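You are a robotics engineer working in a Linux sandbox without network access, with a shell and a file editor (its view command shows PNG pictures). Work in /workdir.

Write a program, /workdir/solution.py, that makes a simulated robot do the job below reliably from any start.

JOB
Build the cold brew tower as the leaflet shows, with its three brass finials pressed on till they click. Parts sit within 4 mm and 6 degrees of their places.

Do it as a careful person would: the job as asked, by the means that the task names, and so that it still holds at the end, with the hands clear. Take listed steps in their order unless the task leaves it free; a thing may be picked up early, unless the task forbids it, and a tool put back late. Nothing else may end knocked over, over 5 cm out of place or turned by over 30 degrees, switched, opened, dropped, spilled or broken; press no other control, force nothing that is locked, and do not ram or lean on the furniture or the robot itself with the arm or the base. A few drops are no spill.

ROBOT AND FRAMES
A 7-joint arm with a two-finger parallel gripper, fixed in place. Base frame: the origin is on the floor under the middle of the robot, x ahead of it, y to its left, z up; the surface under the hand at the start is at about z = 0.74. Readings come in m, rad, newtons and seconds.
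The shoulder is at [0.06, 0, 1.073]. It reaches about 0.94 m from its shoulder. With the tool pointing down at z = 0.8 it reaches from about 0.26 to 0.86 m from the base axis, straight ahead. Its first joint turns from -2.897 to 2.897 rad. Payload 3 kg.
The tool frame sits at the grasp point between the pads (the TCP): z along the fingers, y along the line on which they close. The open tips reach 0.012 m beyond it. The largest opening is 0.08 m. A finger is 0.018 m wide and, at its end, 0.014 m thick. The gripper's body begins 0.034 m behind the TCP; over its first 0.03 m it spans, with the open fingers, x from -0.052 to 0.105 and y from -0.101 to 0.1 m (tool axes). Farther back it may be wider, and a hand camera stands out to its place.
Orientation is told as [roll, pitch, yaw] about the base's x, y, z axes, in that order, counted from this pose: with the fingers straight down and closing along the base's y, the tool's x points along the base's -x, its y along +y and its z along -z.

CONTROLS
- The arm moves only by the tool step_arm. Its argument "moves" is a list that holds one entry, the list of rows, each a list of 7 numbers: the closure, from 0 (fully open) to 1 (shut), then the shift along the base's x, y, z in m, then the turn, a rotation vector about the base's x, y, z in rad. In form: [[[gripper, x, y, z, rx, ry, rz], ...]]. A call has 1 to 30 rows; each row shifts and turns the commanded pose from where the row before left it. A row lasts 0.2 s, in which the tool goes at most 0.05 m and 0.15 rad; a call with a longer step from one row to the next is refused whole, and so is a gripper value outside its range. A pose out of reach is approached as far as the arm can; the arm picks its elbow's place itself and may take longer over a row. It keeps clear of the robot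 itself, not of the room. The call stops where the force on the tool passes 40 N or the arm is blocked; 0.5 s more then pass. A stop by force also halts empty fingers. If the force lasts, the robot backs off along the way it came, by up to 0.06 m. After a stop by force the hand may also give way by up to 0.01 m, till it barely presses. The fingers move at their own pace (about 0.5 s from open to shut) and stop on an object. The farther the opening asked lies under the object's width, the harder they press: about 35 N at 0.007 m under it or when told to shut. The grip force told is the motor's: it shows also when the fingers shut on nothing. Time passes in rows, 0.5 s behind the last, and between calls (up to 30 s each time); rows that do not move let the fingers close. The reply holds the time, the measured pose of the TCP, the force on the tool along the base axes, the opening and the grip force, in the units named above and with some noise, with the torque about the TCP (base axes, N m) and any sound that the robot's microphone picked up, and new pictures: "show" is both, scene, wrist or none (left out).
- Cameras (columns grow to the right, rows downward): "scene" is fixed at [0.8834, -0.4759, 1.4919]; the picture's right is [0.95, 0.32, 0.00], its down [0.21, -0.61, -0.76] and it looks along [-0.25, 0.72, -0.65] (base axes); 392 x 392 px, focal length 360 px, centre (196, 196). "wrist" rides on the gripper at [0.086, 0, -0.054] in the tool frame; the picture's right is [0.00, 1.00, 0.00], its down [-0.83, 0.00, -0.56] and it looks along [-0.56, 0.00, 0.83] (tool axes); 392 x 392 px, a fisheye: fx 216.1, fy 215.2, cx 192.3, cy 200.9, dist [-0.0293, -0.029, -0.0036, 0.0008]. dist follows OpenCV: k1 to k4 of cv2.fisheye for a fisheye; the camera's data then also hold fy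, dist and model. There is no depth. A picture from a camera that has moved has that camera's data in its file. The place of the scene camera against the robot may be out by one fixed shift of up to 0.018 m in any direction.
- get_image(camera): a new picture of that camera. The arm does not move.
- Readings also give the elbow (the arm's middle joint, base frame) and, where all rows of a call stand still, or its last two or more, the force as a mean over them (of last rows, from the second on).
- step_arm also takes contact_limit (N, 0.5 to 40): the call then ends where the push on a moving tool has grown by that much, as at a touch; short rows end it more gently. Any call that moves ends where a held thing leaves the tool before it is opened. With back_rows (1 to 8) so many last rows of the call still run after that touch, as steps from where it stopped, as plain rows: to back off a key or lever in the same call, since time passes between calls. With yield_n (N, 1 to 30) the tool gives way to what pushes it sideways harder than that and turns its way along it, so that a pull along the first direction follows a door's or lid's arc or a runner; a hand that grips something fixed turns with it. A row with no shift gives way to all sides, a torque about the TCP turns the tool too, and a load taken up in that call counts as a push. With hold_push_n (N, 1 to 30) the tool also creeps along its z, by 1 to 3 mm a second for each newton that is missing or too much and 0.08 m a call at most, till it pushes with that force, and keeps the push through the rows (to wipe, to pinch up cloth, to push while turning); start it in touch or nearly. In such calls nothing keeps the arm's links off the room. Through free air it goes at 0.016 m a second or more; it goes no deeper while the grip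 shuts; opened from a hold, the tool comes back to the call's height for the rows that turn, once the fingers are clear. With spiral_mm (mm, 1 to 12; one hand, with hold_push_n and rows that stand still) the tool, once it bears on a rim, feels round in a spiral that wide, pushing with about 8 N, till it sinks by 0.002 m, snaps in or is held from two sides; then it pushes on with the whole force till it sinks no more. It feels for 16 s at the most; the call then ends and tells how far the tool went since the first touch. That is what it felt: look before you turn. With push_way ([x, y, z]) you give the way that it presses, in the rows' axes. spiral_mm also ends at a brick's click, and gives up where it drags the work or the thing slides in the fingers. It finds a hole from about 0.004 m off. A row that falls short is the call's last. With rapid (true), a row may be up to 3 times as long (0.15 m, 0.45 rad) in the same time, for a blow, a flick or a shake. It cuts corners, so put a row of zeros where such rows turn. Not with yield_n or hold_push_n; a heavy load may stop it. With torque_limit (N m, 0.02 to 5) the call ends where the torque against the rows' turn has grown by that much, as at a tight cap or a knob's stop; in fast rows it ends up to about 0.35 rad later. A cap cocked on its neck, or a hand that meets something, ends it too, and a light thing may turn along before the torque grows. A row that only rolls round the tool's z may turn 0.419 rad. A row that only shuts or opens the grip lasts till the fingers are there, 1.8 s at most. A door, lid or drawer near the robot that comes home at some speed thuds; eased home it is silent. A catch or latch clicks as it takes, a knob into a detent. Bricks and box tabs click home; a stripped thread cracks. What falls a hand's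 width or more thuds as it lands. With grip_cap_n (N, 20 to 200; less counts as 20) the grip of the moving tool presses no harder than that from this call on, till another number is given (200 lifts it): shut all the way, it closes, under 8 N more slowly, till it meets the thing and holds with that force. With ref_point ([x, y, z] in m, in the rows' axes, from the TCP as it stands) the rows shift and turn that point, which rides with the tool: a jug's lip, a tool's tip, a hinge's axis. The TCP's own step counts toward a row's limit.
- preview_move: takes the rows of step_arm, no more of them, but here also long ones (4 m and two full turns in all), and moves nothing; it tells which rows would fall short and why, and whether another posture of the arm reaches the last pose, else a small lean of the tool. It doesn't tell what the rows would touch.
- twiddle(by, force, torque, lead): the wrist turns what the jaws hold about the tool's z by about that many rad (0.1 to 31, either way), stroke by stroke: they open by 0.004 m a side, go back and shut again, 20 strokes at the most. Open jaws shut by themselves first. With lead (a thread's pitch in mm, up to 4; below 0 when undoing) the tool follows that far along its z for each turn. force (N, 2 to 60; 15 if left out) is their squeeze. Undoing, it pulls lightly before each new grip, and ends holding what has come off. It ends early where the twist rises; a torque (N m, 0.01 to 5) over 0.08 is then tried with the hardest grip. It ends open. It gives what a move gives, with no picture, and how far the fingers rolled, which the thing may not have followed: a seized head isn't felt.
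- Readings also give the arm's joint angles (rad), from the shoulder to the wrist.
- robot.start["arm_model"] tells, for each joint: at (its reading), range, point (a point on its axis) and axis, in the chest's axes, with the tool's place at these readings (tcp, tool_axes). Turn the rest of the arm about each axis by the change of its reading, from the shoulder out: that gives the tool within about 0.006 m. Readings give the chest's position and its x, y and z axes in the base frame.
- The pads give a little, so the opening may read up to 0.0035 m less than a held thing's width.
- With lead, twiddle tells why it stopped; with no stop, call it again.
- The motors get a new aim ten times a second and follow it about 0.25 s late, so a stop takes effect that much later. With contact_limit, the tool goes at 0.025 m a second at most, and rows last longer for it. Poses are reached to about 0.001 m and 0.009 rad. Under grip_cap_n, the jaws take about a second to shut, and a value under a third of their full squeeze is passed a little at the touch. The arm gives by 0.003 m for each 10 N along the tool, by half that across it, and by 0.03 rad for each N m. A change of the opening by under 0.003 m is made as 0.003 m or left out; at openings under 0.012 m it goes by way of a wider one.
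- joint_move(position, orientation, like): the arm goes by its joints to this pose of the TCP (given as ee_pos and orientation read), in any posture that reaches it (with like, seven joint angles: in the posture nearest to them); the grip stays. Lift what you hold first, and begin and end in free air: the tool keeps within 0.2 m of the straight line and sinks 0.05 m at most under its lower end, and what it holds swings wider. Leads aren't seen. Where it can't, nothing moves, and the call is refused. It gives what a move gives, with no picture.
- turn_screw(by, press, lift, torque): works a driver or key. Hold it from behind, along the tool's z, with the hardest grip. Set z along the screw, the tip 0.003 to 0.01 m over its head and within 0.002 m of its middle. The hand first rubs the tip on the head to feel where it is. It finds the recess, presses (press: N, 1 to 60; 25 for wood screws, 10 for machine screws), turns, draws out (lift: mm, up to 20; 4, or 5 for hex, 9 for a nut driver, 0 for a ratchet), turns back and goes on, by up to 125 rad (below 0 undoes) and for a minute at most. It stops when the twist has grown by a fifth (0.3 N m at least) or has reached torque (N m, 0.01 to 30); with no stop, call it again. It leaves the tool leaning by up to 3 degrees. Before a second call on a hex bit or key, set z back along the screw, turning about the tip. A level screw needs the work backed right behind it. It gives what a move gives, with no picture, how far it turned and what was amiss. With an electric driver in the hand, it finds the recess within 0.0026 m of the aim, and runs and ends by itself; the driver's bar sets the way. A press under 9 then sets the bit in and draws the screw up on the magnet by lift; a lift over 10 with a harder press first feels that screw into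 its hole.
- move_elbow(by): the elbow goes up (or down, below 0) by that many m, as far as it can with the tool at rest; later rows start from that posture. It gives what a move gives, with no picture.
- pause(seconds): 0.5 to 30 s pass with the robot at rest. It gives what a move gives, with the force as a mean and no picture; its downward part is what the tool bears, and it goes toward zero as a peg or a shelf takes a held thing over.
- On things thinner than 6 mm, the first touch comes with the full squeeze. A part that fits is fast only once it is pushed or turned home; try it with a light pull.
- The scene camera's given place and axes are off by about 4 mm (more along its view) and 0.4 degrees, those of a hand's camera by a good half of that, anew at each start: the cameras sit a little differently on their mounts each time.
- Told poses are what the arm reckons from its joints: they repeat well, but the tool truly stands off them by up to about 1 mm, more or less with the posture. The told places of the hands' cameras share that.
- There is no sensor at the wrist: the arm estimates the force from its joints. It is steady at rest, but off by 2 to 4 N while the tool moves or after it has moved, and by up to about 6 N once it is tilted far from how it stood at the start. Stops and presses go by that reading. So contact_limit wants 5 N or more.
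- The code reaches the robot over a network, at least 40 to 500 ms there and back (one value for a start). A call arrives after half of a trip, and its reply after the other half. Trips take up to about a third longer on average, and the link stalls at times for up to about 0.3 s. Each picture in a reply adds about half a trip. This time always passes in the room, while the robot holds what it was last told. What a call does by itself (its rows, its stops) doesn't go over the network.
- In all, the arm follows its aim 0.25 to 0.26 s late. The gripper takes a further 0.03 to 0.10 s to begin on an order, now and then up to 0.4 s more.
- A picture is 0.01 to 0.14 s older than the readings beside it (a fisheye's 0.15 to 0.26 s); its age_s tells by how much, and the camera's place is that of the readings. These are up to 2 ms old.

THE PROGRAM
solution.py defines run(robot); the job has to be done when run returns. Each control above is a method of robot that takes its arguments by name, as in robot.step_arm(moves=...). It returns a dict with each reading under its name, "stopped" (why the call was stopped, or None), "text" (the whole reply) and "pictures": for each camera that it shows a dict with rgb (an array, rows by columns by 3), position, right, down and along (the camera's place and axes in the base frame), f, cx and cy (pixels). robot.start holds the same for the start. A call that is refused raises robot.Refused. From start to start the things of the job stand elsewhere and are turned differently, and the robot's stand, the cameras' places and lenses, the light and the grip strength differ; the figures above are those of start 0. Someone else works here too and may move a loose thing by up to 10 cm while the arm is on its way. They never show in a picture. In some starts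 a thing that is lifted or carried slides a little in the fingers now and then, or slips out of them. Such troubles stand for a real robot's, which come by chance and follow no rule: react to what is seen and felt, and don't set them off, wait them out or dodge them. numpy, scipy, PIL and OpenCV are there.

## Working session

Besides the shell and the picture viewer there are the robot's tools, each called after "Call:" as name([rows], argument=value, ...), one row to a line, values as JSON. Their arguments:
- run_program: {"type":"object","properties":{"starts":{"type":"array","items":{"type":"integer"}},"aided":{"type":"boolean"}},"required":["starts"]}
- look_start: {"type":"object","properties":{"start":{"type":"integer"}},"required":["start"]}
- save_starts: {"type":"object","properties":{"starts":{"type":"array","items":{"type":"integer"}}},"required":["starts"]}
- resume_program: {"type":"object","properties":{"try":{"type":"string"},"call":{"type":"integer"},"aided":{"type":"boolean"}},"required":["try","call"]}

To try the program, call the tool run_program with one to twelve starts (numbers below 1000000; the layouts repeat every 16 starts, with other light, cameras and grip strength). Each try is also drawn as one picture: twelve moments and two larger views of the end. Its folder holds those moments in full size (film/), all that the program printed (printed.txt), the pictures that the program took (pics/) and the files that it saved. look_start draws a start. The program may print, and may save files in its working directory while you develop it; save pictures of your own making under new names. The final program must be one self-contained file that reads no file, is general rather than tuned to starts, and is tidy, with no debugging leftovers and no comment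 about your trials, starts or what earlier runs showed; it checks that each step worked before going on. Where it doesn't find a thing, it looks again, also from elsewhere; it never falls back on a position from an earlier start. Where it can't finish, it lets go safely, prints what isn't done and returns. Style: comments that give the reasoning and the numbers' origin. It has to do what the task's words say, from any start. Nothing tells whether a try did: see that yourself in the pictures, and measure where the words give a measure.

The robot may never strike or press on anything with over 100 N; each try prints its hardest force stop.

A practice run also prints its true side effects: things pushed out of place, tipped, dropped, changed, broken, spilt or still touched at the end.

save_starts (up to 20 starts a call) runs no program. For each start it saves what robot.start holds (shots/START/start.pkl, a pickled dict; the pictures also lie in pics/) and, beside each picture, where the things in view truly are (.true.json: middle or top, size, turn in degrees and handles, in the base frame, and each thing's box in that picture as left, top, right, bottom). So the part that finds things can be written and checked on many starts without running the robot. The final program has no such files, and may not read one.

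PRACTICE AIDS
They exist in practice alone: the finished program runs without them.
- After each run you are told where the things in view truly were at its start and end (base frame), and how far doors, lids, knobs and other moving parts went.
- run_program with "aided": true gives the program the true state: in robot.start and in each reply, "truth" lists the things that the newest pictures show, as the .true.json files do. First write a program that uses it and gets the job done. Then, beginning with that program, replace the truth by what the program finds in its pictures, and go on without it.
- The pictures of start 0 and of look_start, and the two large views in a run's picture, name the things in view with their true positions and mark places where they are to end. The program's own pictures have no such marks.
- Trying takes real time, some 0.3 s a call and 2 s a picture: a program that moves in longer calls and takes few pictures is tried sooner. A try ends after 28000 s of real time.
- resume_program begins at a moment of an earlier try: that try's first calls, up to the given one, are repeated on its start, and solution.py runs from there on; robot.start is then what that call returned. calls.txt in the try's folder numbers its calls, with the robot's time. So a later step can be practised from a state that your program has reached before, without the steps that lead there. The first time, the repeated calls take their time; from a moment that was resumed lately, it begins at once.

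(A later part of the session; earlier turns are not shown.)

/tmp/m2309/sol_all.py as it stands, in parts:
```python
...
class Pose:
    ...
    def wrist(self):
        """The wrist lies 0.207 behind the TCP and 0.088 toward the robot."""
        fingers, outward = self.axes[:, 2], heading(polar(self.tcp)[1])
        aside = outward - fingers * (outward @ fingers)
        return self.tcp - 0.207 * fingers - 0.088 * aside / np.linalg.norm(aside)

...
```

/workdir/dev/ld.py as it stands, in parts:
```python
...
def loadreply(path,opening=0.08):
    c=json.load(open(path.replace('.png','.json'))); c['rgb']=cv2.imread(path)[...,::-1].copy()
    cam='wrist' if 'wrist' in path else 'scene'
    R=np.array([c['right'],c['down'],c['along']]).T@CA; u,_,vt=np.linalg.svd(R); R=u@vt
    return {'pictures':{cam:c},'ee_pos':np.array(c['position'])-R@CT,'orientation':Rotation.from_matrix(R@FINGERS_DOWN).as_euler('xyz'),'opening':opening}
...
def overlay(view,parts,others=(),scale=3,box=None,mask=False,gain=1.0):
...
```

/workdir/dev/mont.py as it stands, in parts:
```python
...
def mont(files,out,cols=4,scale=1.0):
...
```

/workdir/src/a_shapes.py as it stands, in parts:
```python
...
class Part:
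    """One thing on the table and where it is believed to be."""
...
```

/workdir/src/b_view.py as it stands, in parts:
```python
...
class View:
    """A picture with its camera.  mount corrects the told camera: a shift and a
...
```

```bash
cd /workdir && cat dev/build.py dev/devlog.py dev/ld.py dev/dims.py dev/mont.py dev/t5.py; cat runs/014_start24/printed.txt | tail -60; ls runs/014_start24 runs/014_start24/pics | head -30
```

```text
import glob,sys,re
src=''.join(open(f).read() for f in sorted(glob.glob('/workdir/src/*.py')))
if 'final' in sys.argv:
    src=''.join(l for l in src.splitlines(True) if not l.rstrip().endswith('#dev'))
    assert 'DEV' not in src
else: src+=open('/workdir/dev/devlog.py').read()
open('/workdir/solution.py','w').write(src); compile(src,'solution.py','exec'); print(len(src.splitlines()),'lines')


class Dev:
    def __init__(self):
        self.log, self.clock = [], 0
        np.set_printoptions(suppress=True, precision=3, linewidth=200)

    def note(self, *words):
        print("%5.0f" % self.clock, *[np.round(w, 4) if isinstance(w, float) else w for w in words])

    def call(self, arm, rows, guard):
        r = arm.reply
        self.clock = r["clock"]
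        self.reply = {k: v for k, v in r.items() if k not in ("pictures", "truth")}
        self.log.append(("call", self.reply, guard, np.sum(rows, 0)))
        known = {"stopped", "text", "clock", "ee_pos", "orientation", "ft_force", "mean force", "wrist_torque", "opening",
                 "finger_force", "joint angles", "elbow", "pictures", "truth", "chest position", "chest axes",
                 "joints allow a turn about the tool's z of"}
        extra = {k: v for k, v in r.items() if k not in known and not k.startswith('stopped')}
        if extra or (r["stopped"] and "contact_limit" not in guard):
            self.note("  !!", r["stopped"], extra, np.round(r["joint angles"], 2))

    def fit(self, tag, view, before, after, support, others, frame=np.eye(3)):
        pack = lambda p: (p.kind, p.at.copy(), p.axes.copy())
        self.log.append(("fit", tag, np.array(view.picture["position"]), self.reply, pack(before), pack(after), support,
                         [pack(o) for o in others]))
        rot = Rotation.from_matrix(after.axes @ before.axes.T).as_rotvec() @ frame
        self.note("  %-6s %-13s sup %.2f d" % (tag, after.kind, support), np.round((after.at - before.at) @ frame * 1e3, 1), np.round(rot * 1e3))

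    def save(self, builder):
        import pickle
        pickle.dump((builder.mount, self.log), open("log.pkl", "wb"))


DEV = Dev()
import sys,glob,json,os,pickle; sys.path.insert(0,'/workdir'); sys.path.insert(0,'/workdir/dev')
import numpy as np, cv2
from mont import mont
np.set_printoptions(suppress=True,precision=2,linewidth=170)
src=''.join(open(f).read() for f in sorted(glob.glob('/workdir/src/*.py')))
src+=open('/workdir/dev/devlog.py').read(); os.makedirs('/tmp/m%d'%os.getpid(),exist_ok=True); open('/tmp/m%d/sol_all.py'%os.getpid(),'w').write(src); sys.path.insert(0,'/tmp/m%d'%os.getpid())
from sol_all import *
import sol_all as S
CT=np.array([0.086,0,-0.054]); CA=np.array([[0,1,0],[-.8266,0,-.5628],[-.5628,0,.8266]])
def loadreply(path,opening=0.08):
    c=json.load(open(path.replace('.png','.json'))); c['rgb']=cv2.imread(path)[...,::-1].copy()
    cam='wrist' if 'wrist' in path else 'scene'
    R=np.array([c['right'],c['down'],c['along']]).T@CA; u,_,vt=np.linalg.svd(R); R=u@vt
    return {'pictures':{cam:c},'ee_pos':np.array(c['position'])-R@CT,'orientation':Rotation.from_matrix(R@FINGERS_DOWN).as_euler('xyz'),'opening':opening}
def loadview(path,mount=np.zeros(7),opening=0.08):
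    return View(loadreply(path,opening),'wrist' if 'wrist' in path else 'scene',mount)
def overlay(view,parts,others=(),scale=3,box=None,mask=False,gain=1.0):
    im=(view.rgb[...,::-1]*gain).clip(0,255)
    if mask: im=im*(0.6+0.4*view.free[...,None])
    im=cv2.resize(im.astype(np.uint8),None,fx=scale,fy=scale,interpolation=cv2.INTER_CUBIC); U=[]
    for k,p in enumerate(parts):
        pts,_=visible_outline(view,p,[o for o in others if o is not p]); uv=view.project(p.point(pts)); U.append(uv)
        for q in uv: cv2.circle(im,(int((q[0]+.5)*scale*8-4),int((q[1]+.5)*scale*8-4)),5,[(0,255,0),(0,255,255),(255,0,255)][k%3],-1,cv2.LINE_AA,3)
    if box:
        uv=np.vstack(U); m=np.clip((uv.min(0)+uv.max(0))/2 if len(uv) else np.array([196,196]),box/2,392-box/2); a=((m-box/2)*scale).astype(int); im=im[a[1]:a[1]+int(box*scale),a[0]:a[0]+int(box*scale)]
    return im
NAMES={'round tower base':'base','long walnut post':'walnut post','short beech post':'beech post','three-armed shelf':'shelf','cork coaster':'coaster','straight glass carafe':'carafe','white drip lid':'white lid','short grounds glass':'grounds glass','stemmed steel filter':'filter','red shower lid':'red lid','tall water glass':'water glass'}
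from ld import *
def fitdims(views,kind,part,make,d0,spread6,dspread=0.002,others=(),reaches=(3,2,2,1.5,1.5),mount=None):
    d0=np.array(d0,float); n=len(d0); keep=S.SHAPES[kind]
    # finite differences need the outline to move with the dims, so re-evaluate it point by point
    v=np.zeros(6+n+7)
    sp=np.r_[spread6,np.ones(n)*dspread,np.zeros(7) if mount is None else [.003]*3+[.005]*3+[.004]]
    if mount is not None: v[6+n:]=mount
    free=np.flatnonzero(sp)
    def ap(v):
        if mount is not None:
            for w in views: w.remount(v[6+n:])
        return nudged(part,v,np.eye(3),part.at),make(*(d0+v[6:6+n]))
    for reach in reaches:
        p,sh=ap(v); S.SHAPES[kind]=sh; F=[]
        for w in views:
            eye=(w.eye-p.at)@p.axes; allp,_=sh.outline(eye); pts,nr=visible_outline(w,p,others)
            if not len(pts): continue
            idx=[np.argmin(np.linalg.norm(allp-q,axis=1)) for q in pts]
            uv=w.project(p.point(pts)); o,st=w.edge_near(uv,nr,reach); F.append((w,eye,idx,nr,uv+o[:,None]*nr,st,len(allp)))
        def mis(v):
            p,sh=ap(v); out=[]
            for w,eye,idx,nr,e,st,N in F:
                a=sh.outline(eye)[0]
                if len(a)!=N: return None
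                out.append(((w.project(p.point(a[idx]))-e)*nr).sum(1))
            return np.concatenate(out)
        st=np.concatenate([f[5] for f in F]); tr=st**2/(st**2+36); m=mis(v); J=[]
        for i in free:
            h=1e-7*np.eye(len(v))[i]; a=mis(v+h); J.append((a-m)/1e-7 if a is not None else (m-mis(v-h))/1e-7)
        J=np.array(J).T; step=np.zeros(len(free))
        for _ in range(8):
            w_=tr/(1+((m+J@step)/(.2*reach))**2); N=J.T@(J*w_[:,None])+np.diag(sp[free]**-2.); step=-np.linalg.solve(N,J.T@(w_*m)+v[free]/sp[free]**2)
        v[free]+=step
    p,sh=ap(v); S.SHAPES[kind]=keep
    return p,d0+v[6:6+n],v[6+n:],np.mean((np.abs(m+J@step)<.8)*tr),sh
if __name__=='__main__':
    mk=lambda R,Rb,zb,rr,rh,rp: Shape(.026,[(0,0,R,zb,.026)],[ring(R,.026),ring(Rb,zb),ring(rr,.026)]+[ring(rh,.026,*w[:2]*rp) for w in heading(THIRDS)])
    for d in sorted(glob.glob('runs/009*'))+sorted(glob.glob('runs/007*')):
        if '009' in d: b=pickle.load(open(d+'/found.pkl','rb'))[0][0]; m=np.load(d+'/mount7.npy')
        else: continue
        V=[loadview(f,m) for f in sorted(glob.glob(f'{d}/pics/*wrist.png'))]
        V=[v for v in V if np.linalg.norm(v.eye-b.at)<0.36 and v.shows(v.project(b.point([[0,0,.026]])))[0]]
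        p,dd,mm,s,_=fitdims(V,'base',b,lambda zb,rr,rh,rp:mk(.09,.09,zb,rr,rh,rp),[.005,.03,.0053,.068],[.01,.01,0,0,0,.1],mount=m,reaches=(4,3,3,2,2,1.5,1.5))
        print(d[-7:],dd*1e3,mm*1e3,round(s,2))
import sys,cv2,numpy as np
def mont(files,out,cols=4,scale=1.0):
    ims=[]
    for f in files:
        im=cv2.imread(f) if isinstance(f,str) else f
        im=cv2.resize(im,None,fx=scale,fy=scale,interpolation=cv2.INTER_CUBIC)
        if isinstance(f,str): cv2.putText(im,f.split('/')[-1],(3,14),0,0.5,(0,255,255),1)
        ims.append(im)
    h=max(i.shape[0] for i in ims); w=max(i.shape[1] for i in ims)
    ims=[np.pad(i,((0,h-i.shape[0]),(0,w-i.shape[1]),(0,0))) for i in ims]
    while len(ims)%cols: ims.append(np.zeros_like(ims[0]))
    cv2.imwrite(out,np.vstack([np.hstack(ims[i:i+cols]) for i in range(0,len(ims),cols)]))
if __name__=='__main__':
    mont(sys.argv[4:],sys.argv[1],int(sys.argv[2]),float(sys.argv[3]))
from ld import *
import time
class FakeRobot: start={'opening':.08,'ee_pos':[.15,.48,1.07],'orientation':[0,0,0]}
def world(d):
    B=Builder(FakeRobot); P,c,i,l=pickle.load(open(d+'/world.pkl','rb')); B.parts=[Part(*p) for p in P]; B.tower['base']=B.parts[0]
    B.room=Room.__new__(Room); B.room.cells=c.astype(float); B.room.inland=i; B.room.leaflet=Part('leaflet',*l); return B
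if __name__=='__main__':
  for d in sorted(glob.glob('runs/009*'))[int(sys.argv[1]):int(sys.argv[2])]:
    B=world(d); t0=time.time(); out=[]
    for _ in range(8):
        p=B.in_the_way()
        if p is None: break
        _,g,pose=B.plan([p],B.parts); spot=B.parking_place(p,g); out.append('PARK %s r%.2f p%.0f ->r%.2f'%(p.kind,polar(p.at)[0],np.degrees(g.pitch),polar(spot.at)[0])); B.parts.remove(p); B.parts.append(spot); B.parked.append(spot)
    t1=time.time()
    for st in B.steps:
        seat=st.seat(B.tower); pl=B.plan(B.loose(st.kind),B.parts,st,seat)
        if pl is None: out.append('NONE '+st.name); p=B.loose(st.kind)[0]
        else:
            p,g,pose=pl; c=B.room.shaft(pose,B.lift_for(p),hand_balls(g.opening),cylinders_of(B.besides(p)))
            if g.pitch or c<.008 or g.arm: out.append('%s r%.2f p%.0f t%.1f c%.0f%s'%(st.name,polar(p.at)[0],np.degrees(g.pitch),pose.twist,c*1e3,' A' if g.arm else ''))
        B.parts.remove(p); B.parts.append(seat); B.tower[st.name]=seat
    print(d[-7:],'t %.0f %.0f'%(t1-t0,time.time()-t1),'; '.join(out))
   94   locate base          sup 0.80 d [-0.2  0.5  0.1] [0. 0. 1.]
   94 calibrated [-2.137  1.47   0.343  3.767 -1.05  -1.908 -0.064] [0.658 0.293 0.74 ] 0.3275 0.8413203
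   94 === walnut post 1
   94 plan walnut post r 0.75 twist -0.70 pitch 0.00
  103   locate walnut post   sup 0.67 d [ 1.   2.  -0.1] [0. 0. 0.]
  112 gripped walnut post 0.0181 29.9
  112 held at [ -0.786  -0.301 133.803]
  112   ref    walnut post   sup 0.48 d [-0.5  0.2  0. ] [-0.  1.  0.]
  115 seat twist 0.00 [ 0.96  0.82 -0.21  1.2   0.17  1.14  0.62]
  121   hand0  walnut post   sup 0.60 d [ 0.6 -0.4 -1.5] [ 0. -4. -0.]
  121   aim    base          sup 0.82 d [-0.1  0.  -0.1] [-0.  0. -2.]
  125   hover  base          sup 0.84 d [ 0.4  0.1 -0.2] [ 0. -0.  2.]
  125   hand   walnut post   sup 0.55 d [ 1.9 -0.2 -1.3] [  0. -15.   0.]
  127 miss [ 0.006 -0.101 19.697] lean 0.0022
  130 down walnut post 1  [ 0.365 -0.217 -0.204] [-3.2, 0.1, 3.9]
  132   touch  walnut post   sup 0.69 d [ 1.3  0.1 -1.6] [ 0. -8.  0.]
  137   placed walnut post   sup 0.67 d [ 0.4 -0.6 -2.5] [-1.  2.  0.]
  137 === walnut post 2
  137 plan walnut post r 0.74 twist -0.70 pitch 0.00
  142   locate walnut post   sup 0.65 d [ 0.8  1.9 -0.1] [0. 0. 0.]
  150 gripped walnut post 0.0181 30.2
  150 held at [ -0.11    0.531 133.799]
  150   ref    walnut post   sup 0.69 d [ 0.2  0.5 -0. ] [0. 3. 0.]
  152 seat twist 0.00 [ 1.01  0.76 -0.17  1.29  0.13  1.1   0.63]
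  158   hand0  walnut post   sup 0.80 d [ 1.   0.  -2.4] [-0. -4. -0.]
  158   aim    base          sup 0.79 d [ 0.2 -0.3 -0.1] [-0. -0.  2.]
  162   hover  base          sup 0.80 d [-0.   0.  -0.2] [-0. -0.  0.]
  162   hand   walnut post   sup 0.50 d [ 0.2  0.1 -1.9] [-0. -1.  0.]
  167 miss [-0.439  0.521 19.901] lean 0.0042
  170 down walnut post 2  [ 0.061  0.321 -0.099] [-3.0, 1.7, 4.8]
  171   touch  walnut post   sup 0.45 d [ 0.7 -0.  -1.7] [-0. -3.  0.]
  177   placed walnut post   sup 0.37 d [ 0.3  0.3 -2. ] [-1.  0.  0.]
  177 === walnut post 3
  177 plan walnut post r 0.73 twist 0.00 pitch 0.00
  182   locate walnut post   sup 0.70 d [ 0.4  1.6 -0.1] [0. 0. 0.]
  190 gripped walnut post 0.0181 29.8
  190 held at [ -0.495   0.005 133.899]
  190   ref    walnut post   sup 0.58 d [-0.6 -0.7 -0.4] [-0. -2.  0.]
  193 seat twist 0.00 [ 0.99  0.72 -0.05  1.35  0.04  1.07 -0.02]
  201   hand0  walnut post   sup 0.80 d [ 1.7  1.  -1.3] [-0. -2.  0.]
  201   aim    base          sup 0.81 d [ 0.1  0.3 -0.2] [ 0.  0. -0.]
  205   hover  base          sup 0.68 d [-0.3 -0.4 -0.1] [-0. -0.  2.]
  205   hand   walnut post   sup 0.48 d [-5.3  0.6 -0.9] [ 0. 40. -0.]
  210 miss [ 0.51 -0.48 20.1 ] lean 0.0041
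  213 down walnut post 3  [ 0.61 -0.38  0.1 ] [-2.3, 0.1, 2.3]
  214   touch  walnut post   sup 0.53 d [-1.   0.8 -0.9] [0. 8. 0.]
  220   placed walnut post   sup 0.52 d [ 0.3 -0.9 -1.6] [-6. -3.  0.]
  220 === coaster
  220 plan coaster r 0.55 twist -0.17 pitch 0.00
  223   locate coaster       sup 0.96 d [ 1.1 -1.  -0.1] [0. 0. 0.]
  232 gripped coaster 0.0571 29.9
  232 held at [ 4.243 -0.114 20.2  ]
  232   ref    coaster       sup 0.56 d [0.4 0.4 0. ] [0. 0. 0.]
  234 seat twist -0.13 [ 0.54  0.56 -0.27  2.15  0.33  0.46 -0.06]
  240   hand0  coaster       sup 0.18 d [-2.9 -0.1 -6.7] [  0. 116.   0.]
  240   aim    base          sup 0.78 d [-0.3  0.1 -0.2] [-0. -0. -0.]
  250   hover  base          sup 0.74 d [0.5 0.2 0.1] [ 0. -0.  0.]
  250   hand   coaster       sup 0.24 d [-4.6 -0.2 -9.8] [ 0. 80.  0.]
coaster: stopped in row 5: the force on the tool changed by as much as was asked; the commanded pose now lies on the row's line, as far along as the tool got
Not finished: stopped in row 5: the force on the tool changed by as much as was asked; the commanded pose now lies on the row's line, as far along as the tool got
runs/014_start24:
calls.txt
film
film.png
log.pkl
pics
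printed.txt
solution.py

runs/014_start24/pics:
000_scene.json
000_scene.png
000_wrist.json
000_wrist.png
001_wrist.json
001_wrist.png
002_wrist.json
002_wrist.png
004_wrist.json
004_wrist.png
005_wrist.json
005_wrist.png
006_wrist.json
006_wrist.png
008_wrist.json
008_wrist.png
009_wrist.json
009_wrist.png
011_wrist.json
011_wrist.png
```

```bash
cd /workdir && cat > dev/fits.py <<'EOF'
"""python3 dev/fits.py RUN [kind-substr] [tag,tag] [box] -> /tmp/f.png ; green = before, yellow = after"""
from ld import *
def loadlog(d):
    mount,log=pickle.load(open(d+'/log.pkl','rb'))
    files=sorted(glob.glob(d+'/pics/*wrist.json')); pos=np.array([json.load(open(f))['position'] for f in files])
    return mount,log,files,pos
def fits(d,kind='',tags=None):
    mount,log,files,pos=loadlog(d); out=[]
    for e in log:
        if e[0]!='fit' or kind not in e[4][0] or (tags and e[1] not in tags): continue
        i=np.argmin(np.linalg.norm(pos-e[2],axis=1)); f=files[i].replace('.json','.png')
        rep=loadreply(f,e[3]['opening'])
        v=View(rep,'wrist',mount); out.append(dict(tag=e[1],file=f,view=v,reply=e[3],before=Part(*e[4]),after=Part(*e[5]),sup=e[6],others=[Part(*o) for o in e[7]]))
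    return out
if __name__=='__main__':
    a=sys.argv+['']*6; F=fits(a[1],a[2],a[3].split(',') if a[3] else None); box=int(a[4] or 200); ims=[]
    if a[5]: F=F[slice(*[int(x) if x else None for x in a[5].split(':')])]
    for f in F:
        g=min(2.5,200/np.percentile(f['view'].rgb,98))
        im=overlay(f['view'],[f['before'],f['after']],f['others'],scale=max(1,round(480/box)),box=box,gain=g)
        cv2.putText(im,'%s %s %s %.2f'%(f['file'][-13:-10],f['tag'],f['after'].kind,f['sup']),(3,14),0,.5,(0,0,255),1); ims.append(im)
    mont(ims,'/tmp/f.png',min(len(ims),3)); print(len(ims))
EOF
python3 dev/fits.py runs/014_start24 coaster "" 240; tail -12 runs/014_start24/calls.txt
```

```text
4
84 228.0 s step_arm
85 229.0 s step_arm
86 230.1 s step_arm
87 231.5 s step_arm
88 232.5 s step_arm
89 234.0 s step_arm
90 239.7 s step_arm
91 243.1 s step_arm
92 244.1 s step_arm
93 248.5 s step_arm
94 249.6 s step_arm
95 251.2 s step_arm
```

View /tmp/f.png

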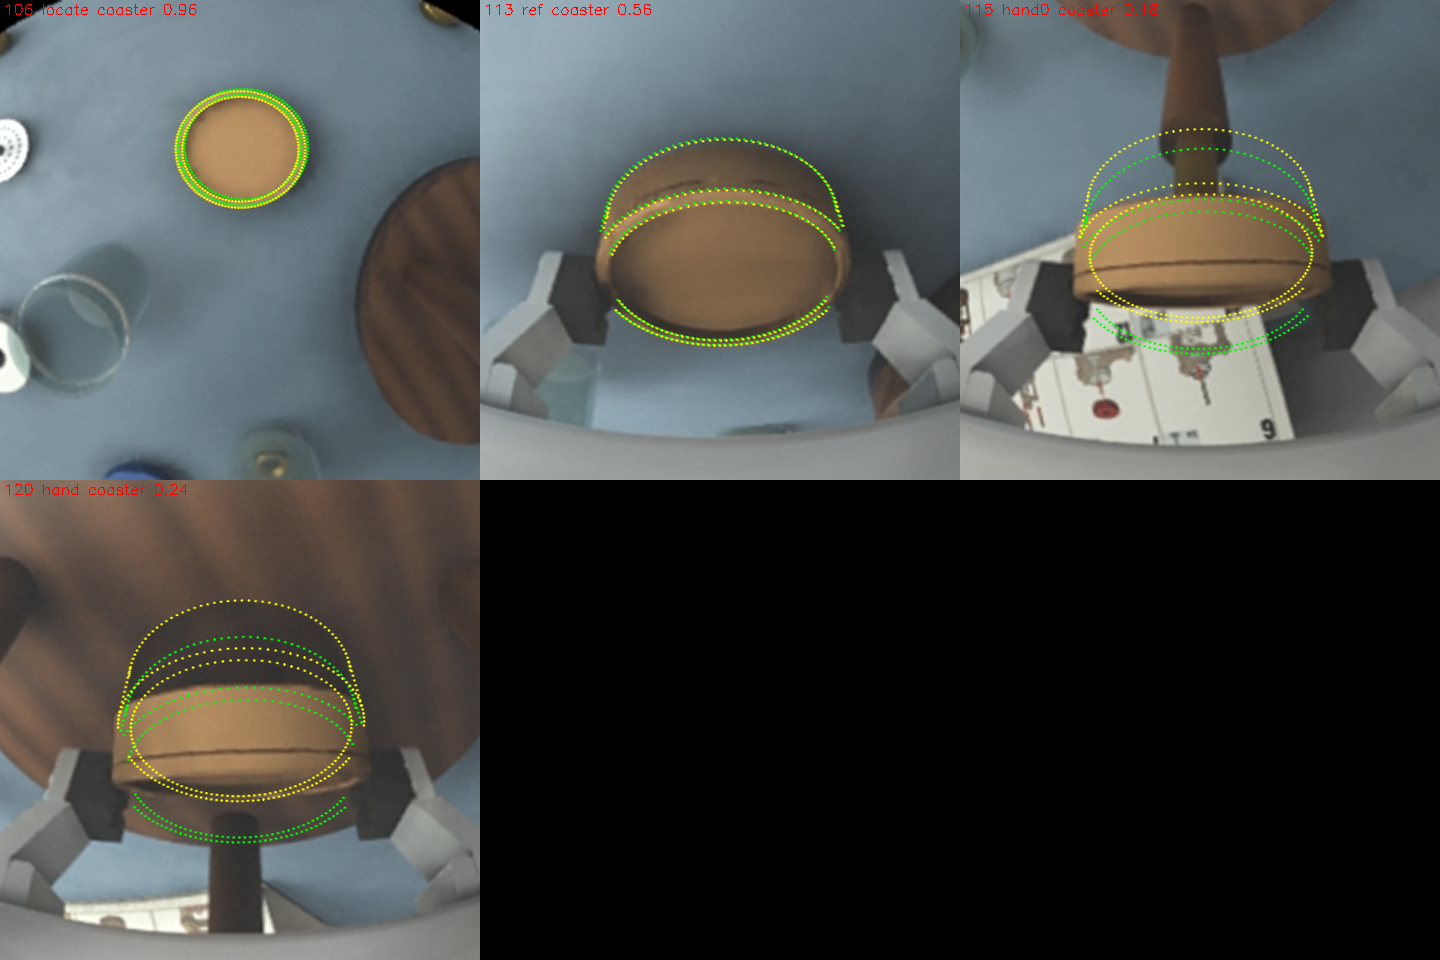

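```bash
cd /workdir && ls runs/014_start24/film; python3 - <<'EOF'
import pickle,numpy as np
np.set_printoptions(suppress=True,precision=3,linewidth=200)
m,log=pickle.load(open('runs/014_start24/log.pkl','rb'))
for e in [e for e in log if e[0]=='call'][-14:]:
    r=e[1]; print(round(r['clock'],1),np.array(r['ee_pos']),np.array(r['orientation']),r['ft_force'],r['opening'],r['finger_force'],e[2],e[3][1:])
EOF
```

```text
00_0s.png
01_15s.png
02_37s.png
03_51s.png
04_88s.png
05_103s.png
06_124s.png
07_142s.png
08_167s.png
09_186s.png
10_226s.png
11_251s.png
222.9 [0.68  0.144 0.902] [0.002 0.003 0.087] [-2.1, 1.5, 0.6] 0.068 0.0 {} [ 0.036 -0.083 -0.047  0.    -0.002 -0.294]
226.4 [0.6   0.137 0.782] [0.002 0.    0.079] [0.2, -1.2, -0.6] 0.068 0.1 {} [-0.081 -0.007 -0.12   0.     0.    -0.   ]
228.0 [0.6   0.137 0.76 ] [0.004 0.    0.079] [-0.3, 1.5, 2.4] 0.068 0.0 {'contact_limit': 7.0} [ 0.     0.    -0.022  0.     0.     0.   ]
229.0 [0.6   0.136 0.76 ] [0.004 0.    0.079] [-0.7, 1.7, 1.5] 0.068 0.2 {} [ 0.001 -0.001  0.     0.     0.     0.   ]
230.1 [0.601 0.136 0.76 ] [0.002 0.    0.079] [-1.1, 1.6, 0.9] 0.068 0.0 {} [0.    0.001 0.    0.    0.    0.   ]
231.5 [0.601 0.136 0.76 ] [0.004 0.    0.079] [-1.1, 1.6, 0.9] 0.0571 29.9 {} [0. 0. 0. 0. 0. 0.]
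232.5 [0.601 0.136 0.76 ] [0.004 0.    0.079] [-1.2, 1.4, 1.0] 0.0571 29.9 {} [0. 0. 0. 0. 0. 0.]
234.0 [0.602 0.136 0.782] [0.002 0.    0.079] [-1.0, 0.7, 0.7] 0.0571 30.3 {} [0.    0.    0.022 0.    0.    0.   ]
239.7 [0.739 0.322 0.925] [-0.002  0.003  0.331] [-0.3, 1.6, 3.9] 0.0571 30.5 {} [ 0.137  0.185  0.141 -0.     0.     0.252]
243.1 [0.661 0.295 0.893] [0.002 0.    0.333] [-1.5, -0.1, 0.3] 0.0571 30.4 {} [-0.078 -0.026 -0.03   0.     0.    -0.   ]
244.1 [0.662 0.294 0.893] [0.    0.    0.333] [-1.8, 0.4, 0.9] 0.0571 29.6 {} [ 0.001 -0.001  0.     0.     0.     0.   ]
248.5 [0.661 0.295 0.8  ] [0.002 0.    0.333] [-0.5, 0.7, -0.1] 0.0571 29.9 {'contact_limit': 7.0} [-0.001  0.001 -0.094  0.     0.     0.   ]
249.6 [0.661 0.295 0.8  ] [0.002 0.    0.335] [-0.6, 0.6, -0.3] 0.0571 30.2 {} [0. 0. 0. 0. 0. 0.]
251.2 [0.662 0.294 0.794] [0.002 0.    0.335] [-0.2, 0.7, 0.5] 0.0571 29.9 {'contact_limit': 7.0} [ 0.     0.    -0.009  0.     0.     0.   ]
```

View /workdir/runs/014_start24/film.png

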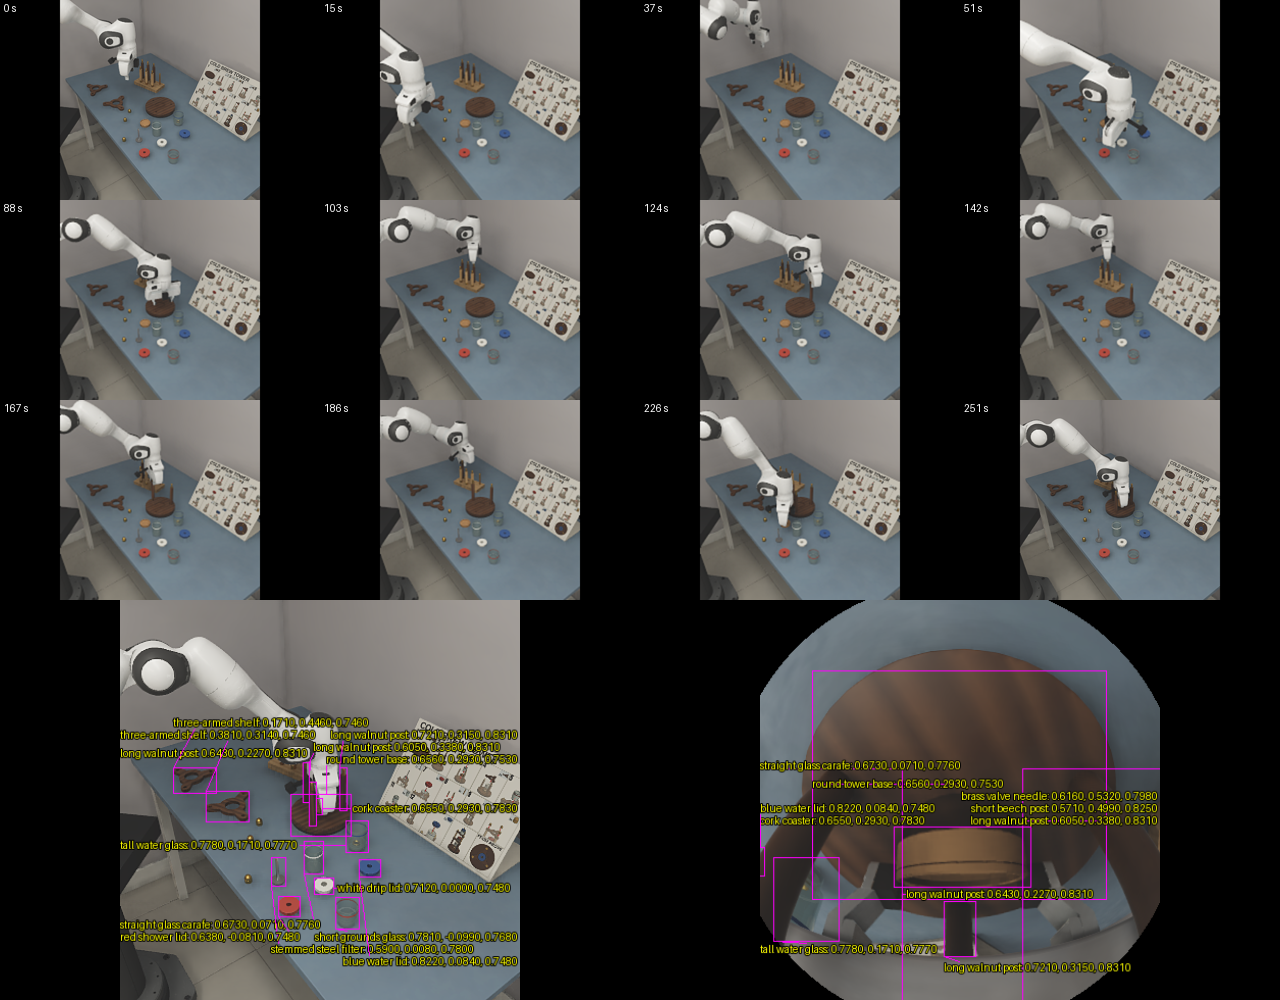

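```bash
cd /workdir && cp solution.py /tmp/sol_keep.py && cat > solution.py <<'EOF'
import numpy as np
def run(robot):
    def mv(rows, **k):
        r = robot.step_arm(moves=[rows], show="wrist", **k)
        print(round(r["clock"],1), np.round(r["ee_pos"],4), r["opening"], r["finger_force"], r["ft_force"], r["stopped"])
    Z=[1,0,0,0,0,0,0]
    print(robot.start["clock"], robot.start["ee_pos"], robot.start["opening"])
    mv([[1,0,0,.0055,0,0,0]]*4+[Z]*2)
    mv([Z]*15)
    mv([[1,0,0,.025,0,0,0]]*6+[Z]*2)
    mv([[1,0.017,0.023,0,0,0,0.03]]*8+[Z]*2)
    mv([Z]*15)
    mv([[1,-0.017,-0.023,0,0,0,-0.03]]*8+[Z]*2)
EOF
```

```text
(no output)
```

Call:
resume_program(try="014_start24", call=88)

```text
start 24: the program ran to its end; ended at 250 s after 6 calls; force stops 0; side effects: tower coaster is still touched; picture: runs/015_start24/film.png
truly, at the start (base frame, m): round tower base middle [0.656, 0.293, 0.753], turned 49.0 degrees; long walnut post middle [0.483, 0.6, 0.829], turned -27.0 degrees; short beech post middle [0.482, 0.544, 0.825], turned -27.0 degrees; long walnut post middle [0.527, 0.577, 0.829], turned -27.0 degrees; short beech post middle [0.527, 0.522, 0.825], turned -27.0 degrees; long walnut post middle [0.572, 0.555, 0.829], turned -27.0 degrees; short beech post middle [0.571, 0.499, 0.825], turned -27.0 degrees; three-armed shelf middle [0.381, 0.314, 0.746], turned -14.0 degrees; three-armed shelf middle [0.171, 0.446, 0.746], turned 65.0 degrees; cork coaster middle [0.596, 0.136, 0.748], turned -61.0 degrees; straight glass carafe middle [0.673, 0.071, 0.776], turned -69.0 degrees; white drip lid middle [0.712, 0.0, 0.748], turned 43.0 degrees; short grounds glass middle [0.781, -0.099, 0.768], turned 18.0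 degrees; stemmed steel filter middle [0.59, 0.008, 0.78], turned 93.0 degrees; red shower lid middle [0.638, -0.081, 0.748], turned -32.0 degrees; tall water glass middle [0.778, 0.171, 0.777], turned -79.0 degrees
truly, at the end (base frame, m): round tower base middle [0.656, 0.293, 0.753], turned 49.0 degrees; long walnut post middle [0.643, 0.227, 0.831], turned -53.0 degrees; long walnut post middle [0.605, 0.338, 0.831], turned -6.0 degrees; short beech post middle [0.527, 0.522, 0.825], turned -27.0 degrees; long walnut post middle [0.721, 0.316, 0.831], turned -8.0 degrees; short beech post middle [0.571, 0.499, 0.825], turned -27.0 degrees; three-armed shelf middle [0.381, 0.314, 0.746], turned -14.0 degrees; three-armed shelf middle [0.171, 0.446, 0.746], turned 65.0 degrees; cork coaster middle [0.596, 0.137, 0.92], turned -61.0 degrees; straight glass carafe middle [0.673, 0.071, 0.776], turned -69.0 degrees; white drip lid middle [0.712, 0.0, 0.748], turned 43.0 degrees; short grounds glass middle [0.781, -0.099, 0.768], turned 18.0 degrees; stemmed steel filter middle [0.59, 0.008, 0.78], turned 93.0 degrees; red shower lid middle [0.638, -0.081, 0.748], turned -32.0 degrees; tall water glass middle [0.778, 0.171, 0.777], turned -79.0 degrees; brass valve needle middle [0.616, 0.532, 0.798], turned -27.0 degrees
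232.5 [0.6009, 0.136, 0.7603] 0.0571
234.4 [0.6011 0.1364 0.782 ] 0.0571 30.5 [-0.9, 0.9, 0.9] None
238.1 [0.6011 0.1364 0.782 ] 0.0571 30.3 [-0.9, 1.0, 0.9] None
240.4 [0.6009 0.1358 0.9324] 0.0571 30.4 [-1.3, 0.1, 0.4] None
243.1 [0.7369 0.3201 0.932 ] 0.0571 29.8 [-2.1, 0.3, -0.2] None
246.8 [0.7369 0.3201 0.932 ] 0.0571 30.0 [-2.2, 0.3, -0.4] None
249.5 [0.6013 0.1364 0.932 ] 0.0571 30.3 [-1.4, -0.6, 0.3] None
```

```bash
cd /workdir && ls runs/015_start24/pics | tail -14; python3 dev/mont.py /tmp/f.png 4 0.9 $(ls runs/015_start24/pics/*wrist.png | tail -7)
```

```text
114_wrist.json
114_wrist.png
115_wrist.json
115_wrist.png
116_wrist.json
116_wrist.png
117_wrist.json
117_wrist.png
119_wrist.json
119_wrist.png
120_wrist.json
120_wrist.png
121_wrist.json
121_wrist.png
```

View /tmp/f.png

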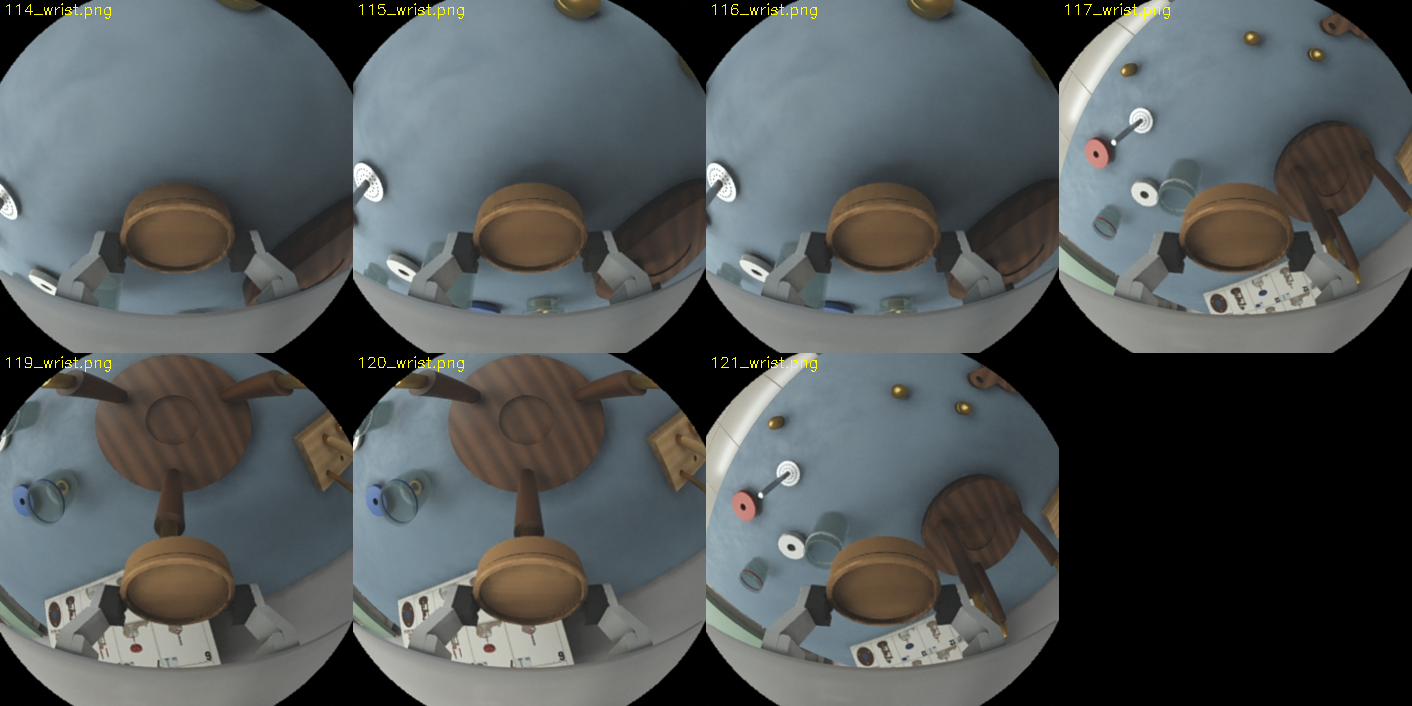

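```bash
cd /workdir && head -3 runs/015_start24/calls.txt; tail -2 runs/015_start24/calls.txt; cat > solution.py <<'EOF'
import numpy as np, os
np.set_printoptions(suppress=True,precision=2)
def run(robot):
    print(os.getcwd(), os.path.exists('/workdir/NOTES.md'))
    aim=np.array(robot.start["ee_pos"]); st={}
    def mv(d,n=1,rest=0,**k):
        nonlocal aim
        d=np.array(d,float); aim=aim+d
        r = robot.step_arm(moves=[[[1,*(d/n),0,0,0]]*n+[[1,0,0,0,0,0,0]]*rest], **k)
        st['o']=np.array(r['orientation'])
        return np.array(r["ee_pos"])
    p=mv([0,0,.1],4)
    for goal in ([.6,.136,.87],[.5,.0,.9],[.56,.16,.88],[.70,.10,.93]):
      goal=np.array(goal)
      for mode in (0,1,2):
        p=mv(goal+[.02,-.02,.04]-aim,8); p=mv(goal+[0,0,.02]-aim,2); out=[(p-goal)[:2]*1e3]
        for k in range(4):
            miss=(goal-p)*[1,1,0]
            if mode==0: p=mv(miss+[0,0,-.004],2)
            elif mode==1: p=mv(miss*(k>0)+[0,0,-.004],2,contact_limit=7)
            else: p=mv(miss*.7*(k>0)+[0,0,-.004],2,2,contact_limit=7)
            out.append((p-goal)[:2]*1e3)
        p=mv([0,0,-.008],4,contact_limit=7)
        print(mode,*out,'|',(p-goal)[:2]*1e3,st['o'][:2]*1e3)
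EOF
```

```text
1 4.5 s step_arm
2 7.0 s step_arm
3 9.5 s step_arm
93 246.8 s step_arm
94 249.5 s step_arm
```

Call:
resume_program(try="014_start24", call=88)

```text
start 24: the program ran to its end; ended at 346 s after 85 calls; force stops 0; side effects: tower coaster is still touched; picture: runs/016_start24/film.png
truly, at the start (base frame, m): round tower base middle [0.656, 0.293, 0.753], turned 49.0 degrees; long walnut post middle [0.483, 0.6, 0.829], turned -27.0 degrees; short beech post middle [0.482, 0.544, 0.825], turned -27.0 degrees; long walnut post middle [0.527, 0.577, 0.829], turned -27.0 degrees; short beech post middle [0.527, 0.522, 0.825], turned -27.0 degrees; long walnut post middle [0.572, 0.555, 0.829], turned -27.0 degrees; short beech post middle [0.571, 0.499, 0.825], turned -27.0 degrees; three-armed shelf middle [0.381, 0.314, 0.746], turned -14.0 degrees; three-armed shelf middle [0.171, 0.446, 0.746], turned 65.0 degrees; cork coaster middle [0.596, 0.136, 0.748], turned -61.0 degrees; straight glass carafe middle [0.673, 0.071, 0.776], turned -69.0 degrees; white drip lid middle [0.712, 0.0, 0.748], turned 43.0 degrees; short grounds glass middle [0.781, -0.099, 0.768], turned 18.0 degrees; stemmed steel filter middle [0.59, 0.008, 0.78], turned 93.0 degrees; red shower lid middle [0.638, -0.081, 0.748], turned -32.0 degrees; tall water glass middle [0.778, 0.171, 0.777], turned -79.0 degrees
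truly, at the end (base frame, m): round tower base middle [0.656, 0.293, 0.753], turned 49.0 degrees; long walnut post middle [0.643, 0.227, 0.831], turned -60.0 degrees; short beech post middle [0.482, 0.544, 0.825], turned -27.0 degrees; long walnut post middle [0.605, 0.338, 0.831], turned -6.0 degrees; short beech post middle [0.527, 0.522, 0.825], turned -27.0 degrees; long walnut post middle [0.721, 0.315, 0.831], turned -9.0 degrees; short beech post middle [0.571, 0.499, 0.825], turned -27.0 degrees; three-armed shelf middle [0.381, 0.314, 0.746], turned -14.0 degrees; three-armed shelf middle [0.171, 0.446, 0.746], turned 65.0 degrees; cork coaster middle [0.695, 0.101, 0.914], turned -51.0 degrees; straight glass carafe middle [0.673, 0.071, 0.776], turned -69.0 degrees; white drip lid middle [0.712, 0.0, 0.748], turned 43.0 degrees; short grounds glass middle [0.781, -0.099, 0.768], turned 18.0 degrees; stemmed steel filter middle [0.59, 0.008, 0.78], turned 93.0 degrees; red shower lid middle [0.638, -0.081, 0.748], turned -32.0 degrees; tall water glass middle [0.778, 0.171, 0.777], turned -79.0 degrees
/workdir/runs/016_start24 True
0 [ 0.  -0.2] [0. 0.] [0.1 0. ] [0. 0.] [-0.1  0. ] | [ 0.  -0.2] [2. 0.]
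1 [0.4 0.1] [0.8 0. ] [-0.3  0. ] [-0.3  0. ] [-0.3  0.1] | [0.2 0. ] [2. 0.]
2 [-0.3  0.8] [-0.1  0.1] [-0.1  0.4] [-0.2  0.2] [0.  0.2] | [0.  0.1] [2. 0.]
0 [-0.2  0.7] [-0.1  0.6] [ 0.2 -0.6] [-0.1  0.7] [ 0.3 -0.6] | [ 0.3 -0.8] [4. 2.]
1 [-0.6  1.6] [-0.4  1.4] [ 0.  -0.7] [-0.2  0.8] [ 0.3 -0.5] | [ 0.3 -0.2] [4. 2.]
2 [-0.2  1.4] [-0.1  1.5] [-0.2  0.1] [-0.1  0.1] [-0.3  0. ] | [-0.3 -0.4] [2. 2.]
0 [-0.5  0.6] [0.7 0.6] [0.2 0. ] [0.2 0.1] [-0.5 -0.1] | [-0.5  0.3] [4. 0.]
1 [-0.2  1.3] [0.1 1.5] [ 0.6 -0.4] [-0.4  0. ] [-0.3  0.1] | [ 0.3 -0.1] [4. 0.]
2 [0.4 0.5] [0.2 0.8] [0.2 0.8] [-0.1 -0.5] [-0.4  0.5] | [-0.3  0.2] [2. 0.]
0 [-0.4  0.4] [-0.1  0.6] [ 0.1 -0.4] [-0.1  0.6] [ 0.2 -0.5] | [ 0.3 -0.3] [2. 0.]
1 [-1.1  0.3] [-0.5  0.8] [-0.4 -0.3] [0.4 0. ] [0.1 0. ] | [0.4 0. ] [2. 0.]
2 [-1.4  1.6] [-1.1  1.2] [-0.3  0.1] [-0.2  0. ] [-0.1  0.2] | [0.1 0.4] [2. 0.]
```

```bash
cd /workdir && cat > solution.py <<'EOF'
import numpy as np, os
np.set_printoptions(suppress=True,precision=2,linewidth=200)
def run(robot):
    aim=np.array(robot.start["ee_pos"]); st={}
    def mv(d,n=1,rest=0,**k):
        nonlocal aim
        d=np.array(d,float); aim=aim+d
        r = robot.step_arm(moves=[[[1,*(d/n),0,0,0]]*n+[[1,0,0,0,0,0,0]]*rest], **k)
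        return np.array(r["ee_pos"])
    p=mv([0,0,.15],6)
    goal=np.array([.66,0,.95])
    p=mv(goal+[0,-.03,.03]-aim,8); p=mv(goal-aim,2)
    print('settle',*[(mv([0,0,0],1,2)-aim)*1e3 for _ in range(4)])
    for ax in (1,0):
      for dz in (0,.002):
        for s in (.0003,):
            out=[]; cmd=[]
            for k,sg in enumerate([1]*4+[-1]*8+[1]*4):
                d=np.zeros(3); d[ax]=sg*s; d[2]=dz*(-1 if ax else 1); p=mv(d); out.append((p-goal)[ax]*1e3); cmd.append((aim-goal)[ax]*1e3)
            print('ax',ax,'dz',dz); print(' cmd',np.array(cmd)); print(' got',np.array(out))
    for s in (.001,.002,.005):
        out=[]
        for sg in (1,1,-1,-1,-1,1,-1,1): p=mv([0,sg*s,0]); out.append((p-aim)[1]*1e3)
        print('err',s,np.array(out))
    for s in (.002,.005):
        out=[]
        for sg in (1,1,-1,-1,-1,1,-1,1): p=mv([0,sg*s,0],6); out.append((p-aim)[1]*1e3)
        print('slow err',s,np.array(out))
EOF
```

```text
(no output)
```

Call:
resume_program(try="014_start24", call=88)

```text
start 24: the program ran to its end; ended at 345 s after 111 calls; force stops 0; side effects: tower coaster is still touched; picture: runs/017_start24/film.png
truly, at the start (base frame, m): round tower base middle [0.656, 0.293, 0.753], turned 49.0 degrees; long walnut post middle [0.483, 0.6, 0.829], turned -27.0 degrees; short beech post middle [0.482, 0.544, 0.825], turned -27.0 degrees; long walnut post middle [0.527, 0.577, 0.829], turned -27.0 degrees; short beech post middle [0.527, 0.522, 0.825], turned -27.0 degrees; long walnut post middle [0.572, 0.555, 0.829], turned -27.0 degrees; short beech post middle [0.571, 0.499, 0.825], turned -27.0 degrees; three-armed shelf middle [0.381, 0.314, 0.746], turned -14.0 degrees; three-armed shelf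 middle [0.171, 0.446, 0.746], turned 65.0 degrees; cork coaster middle [0.596, 0.136, 0.748], turned -61.0 degrees; straight glass carafe middle [0.673, 0.071, 0.776], turned -69.0 degrees; white drip lid middle [0.712, 0.0, 0.748], turned 43.0 degrees; short grounds glass middle [0.781, -0.099, 0.768], turned 18.0 degrees; stemmed steel filter middle [0.59, 0.008, 0.78], turned 93.0 degrees; red shower lid middle [0.638, -0.081, 0.748], turned -32.0 degrees; tall water glass middle [0.778, 0.171, 0.777], turned -79.0 degrees
truly, at the end (base frame, m): round tower base middle [0.656, 0.293, 0.753], turned 49.0 degrees; long walnut post middle [0.643, 0.227, 0.831], turned -60.0 degrees; long walnut post middle [0.605, 0.338, 0.831], turned -6.0 degrees; long walnut post middle [0.721, 0.315, 0.831], turned -9.0 degrees; three-armed shelf middle [0.381, 0.314, 0.746], turned -14.0 degrees; three-armed shelf middle [0.171, 0.446, 0.746], turned 65.0 degrees; cork coaster middle [0.655, 0.0, 0.937], turned -61.0 degrees; straight glass carafe middle [0.673, 0.071, 0.776], turned -69.0 degrees; white drip lid middle [0.712, 0.0, 0.748], turned 43.0 degrees; short grounds glass middle [0.781, -0.099, 0.768], turned 18.0 degrees; stemmed steel filter middle [0.59, 0.008, 0.78], turned 93.0 degrees; red shower lid middle [0.638, -0.081, 0.748], turned -32.0 degrees; tall water glass middle [0.778, 0.171, 0.777], turned -79.0 degrees; blue water lid middle [0.822, 0.084, 0.748], turned -25.0 degrees; brass finial middle [0.476, 0.148, 0.752], turned 134.0 degrees; brass finial middle [0.48, 0.23, 0.752], turned 17.0 degrees
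settle [ 0.  -0.1 -0.5] [ 0.  -0.1 -0.5] [ 0.  -0.1 -0.5] [ 0.  -0.1 -0.5]
ax 1 dz 0
 cmd [ 0.3  0.6  0.9  1.2  0.9  0.6  0.3  0.  -0.3 -0.6 -0.9 -1.2 -0.9 -0.6 -0.3  0. ]
 got [-0.1 -0.1  0.9  0.8  0.9  0.8 -0.2 -0.1 -0.1 -1.2 -1.1 -1.1 -1.1 -1.1 -1.1 -0.2]
ax 1 dz 0.002
 cmd [ 0.3  0.6  0.9  1.2  0.9  0.6  0.3  0.  -0.3 -0.6 -0.9 -1.2 -0.9 -0.6 -0.3  0. ]
 got [-0.3 -0.2  0.9  0.9  0.8  0.5 -0.2 -0.2 -0.2 -1.2 -1.2 -1.1 -1.2 -1.1 -0.6  0.3]
ax 0 dz 0
 cmd [ 0.3  0.6  0.9  1.2  0.9  0.6  0.3  0.  -0.3 -0.6 -0.9 -1.2 -0.9 -0.6 -0.3  0. ]
 got [-0.1  1.   0.9  1.   0.9  0.9  0.9 -0.1 -0.1 -0.1 -0.8 -0.8 -0.8 -0.8  0.1  0.1]
ax 0 dz 0.002
 cmd [ 0.3  0.6  0.9  1.2  0.9  0.6  0.3  0.  -0.3 -0.6 -0.9 -1.2 -0.9 -0.6 -0.3  0. ]
 got [ 0.   0.6  0.7  1.9  0.6  0.8  0.9 -0.2 -0.4 -0.3 -1.2 -1.  -1.1  0.   0.  -0.3]
err 0.001 [ 0.  -0.1 -0.1 -0.4 -0.3  0.1 -0.3 -0.2]
err 0.002 [ 0.1  0.1 -0.5 -0.3 -0.5 -0.2 -0.5 -0.2]
err 0.005 [-0.1  0.  -0.4  0.   0.4 -0.8 -0.1 -0.1]
slow err 0.002 [-0.4 -0.1  0.3  0.  -0.1  0.1  0.1  0.2]
slow err 0.005 [-0.2 -0.9 -0.2 -0.3 -0.1 -0.1  0.1 -0. ]
```

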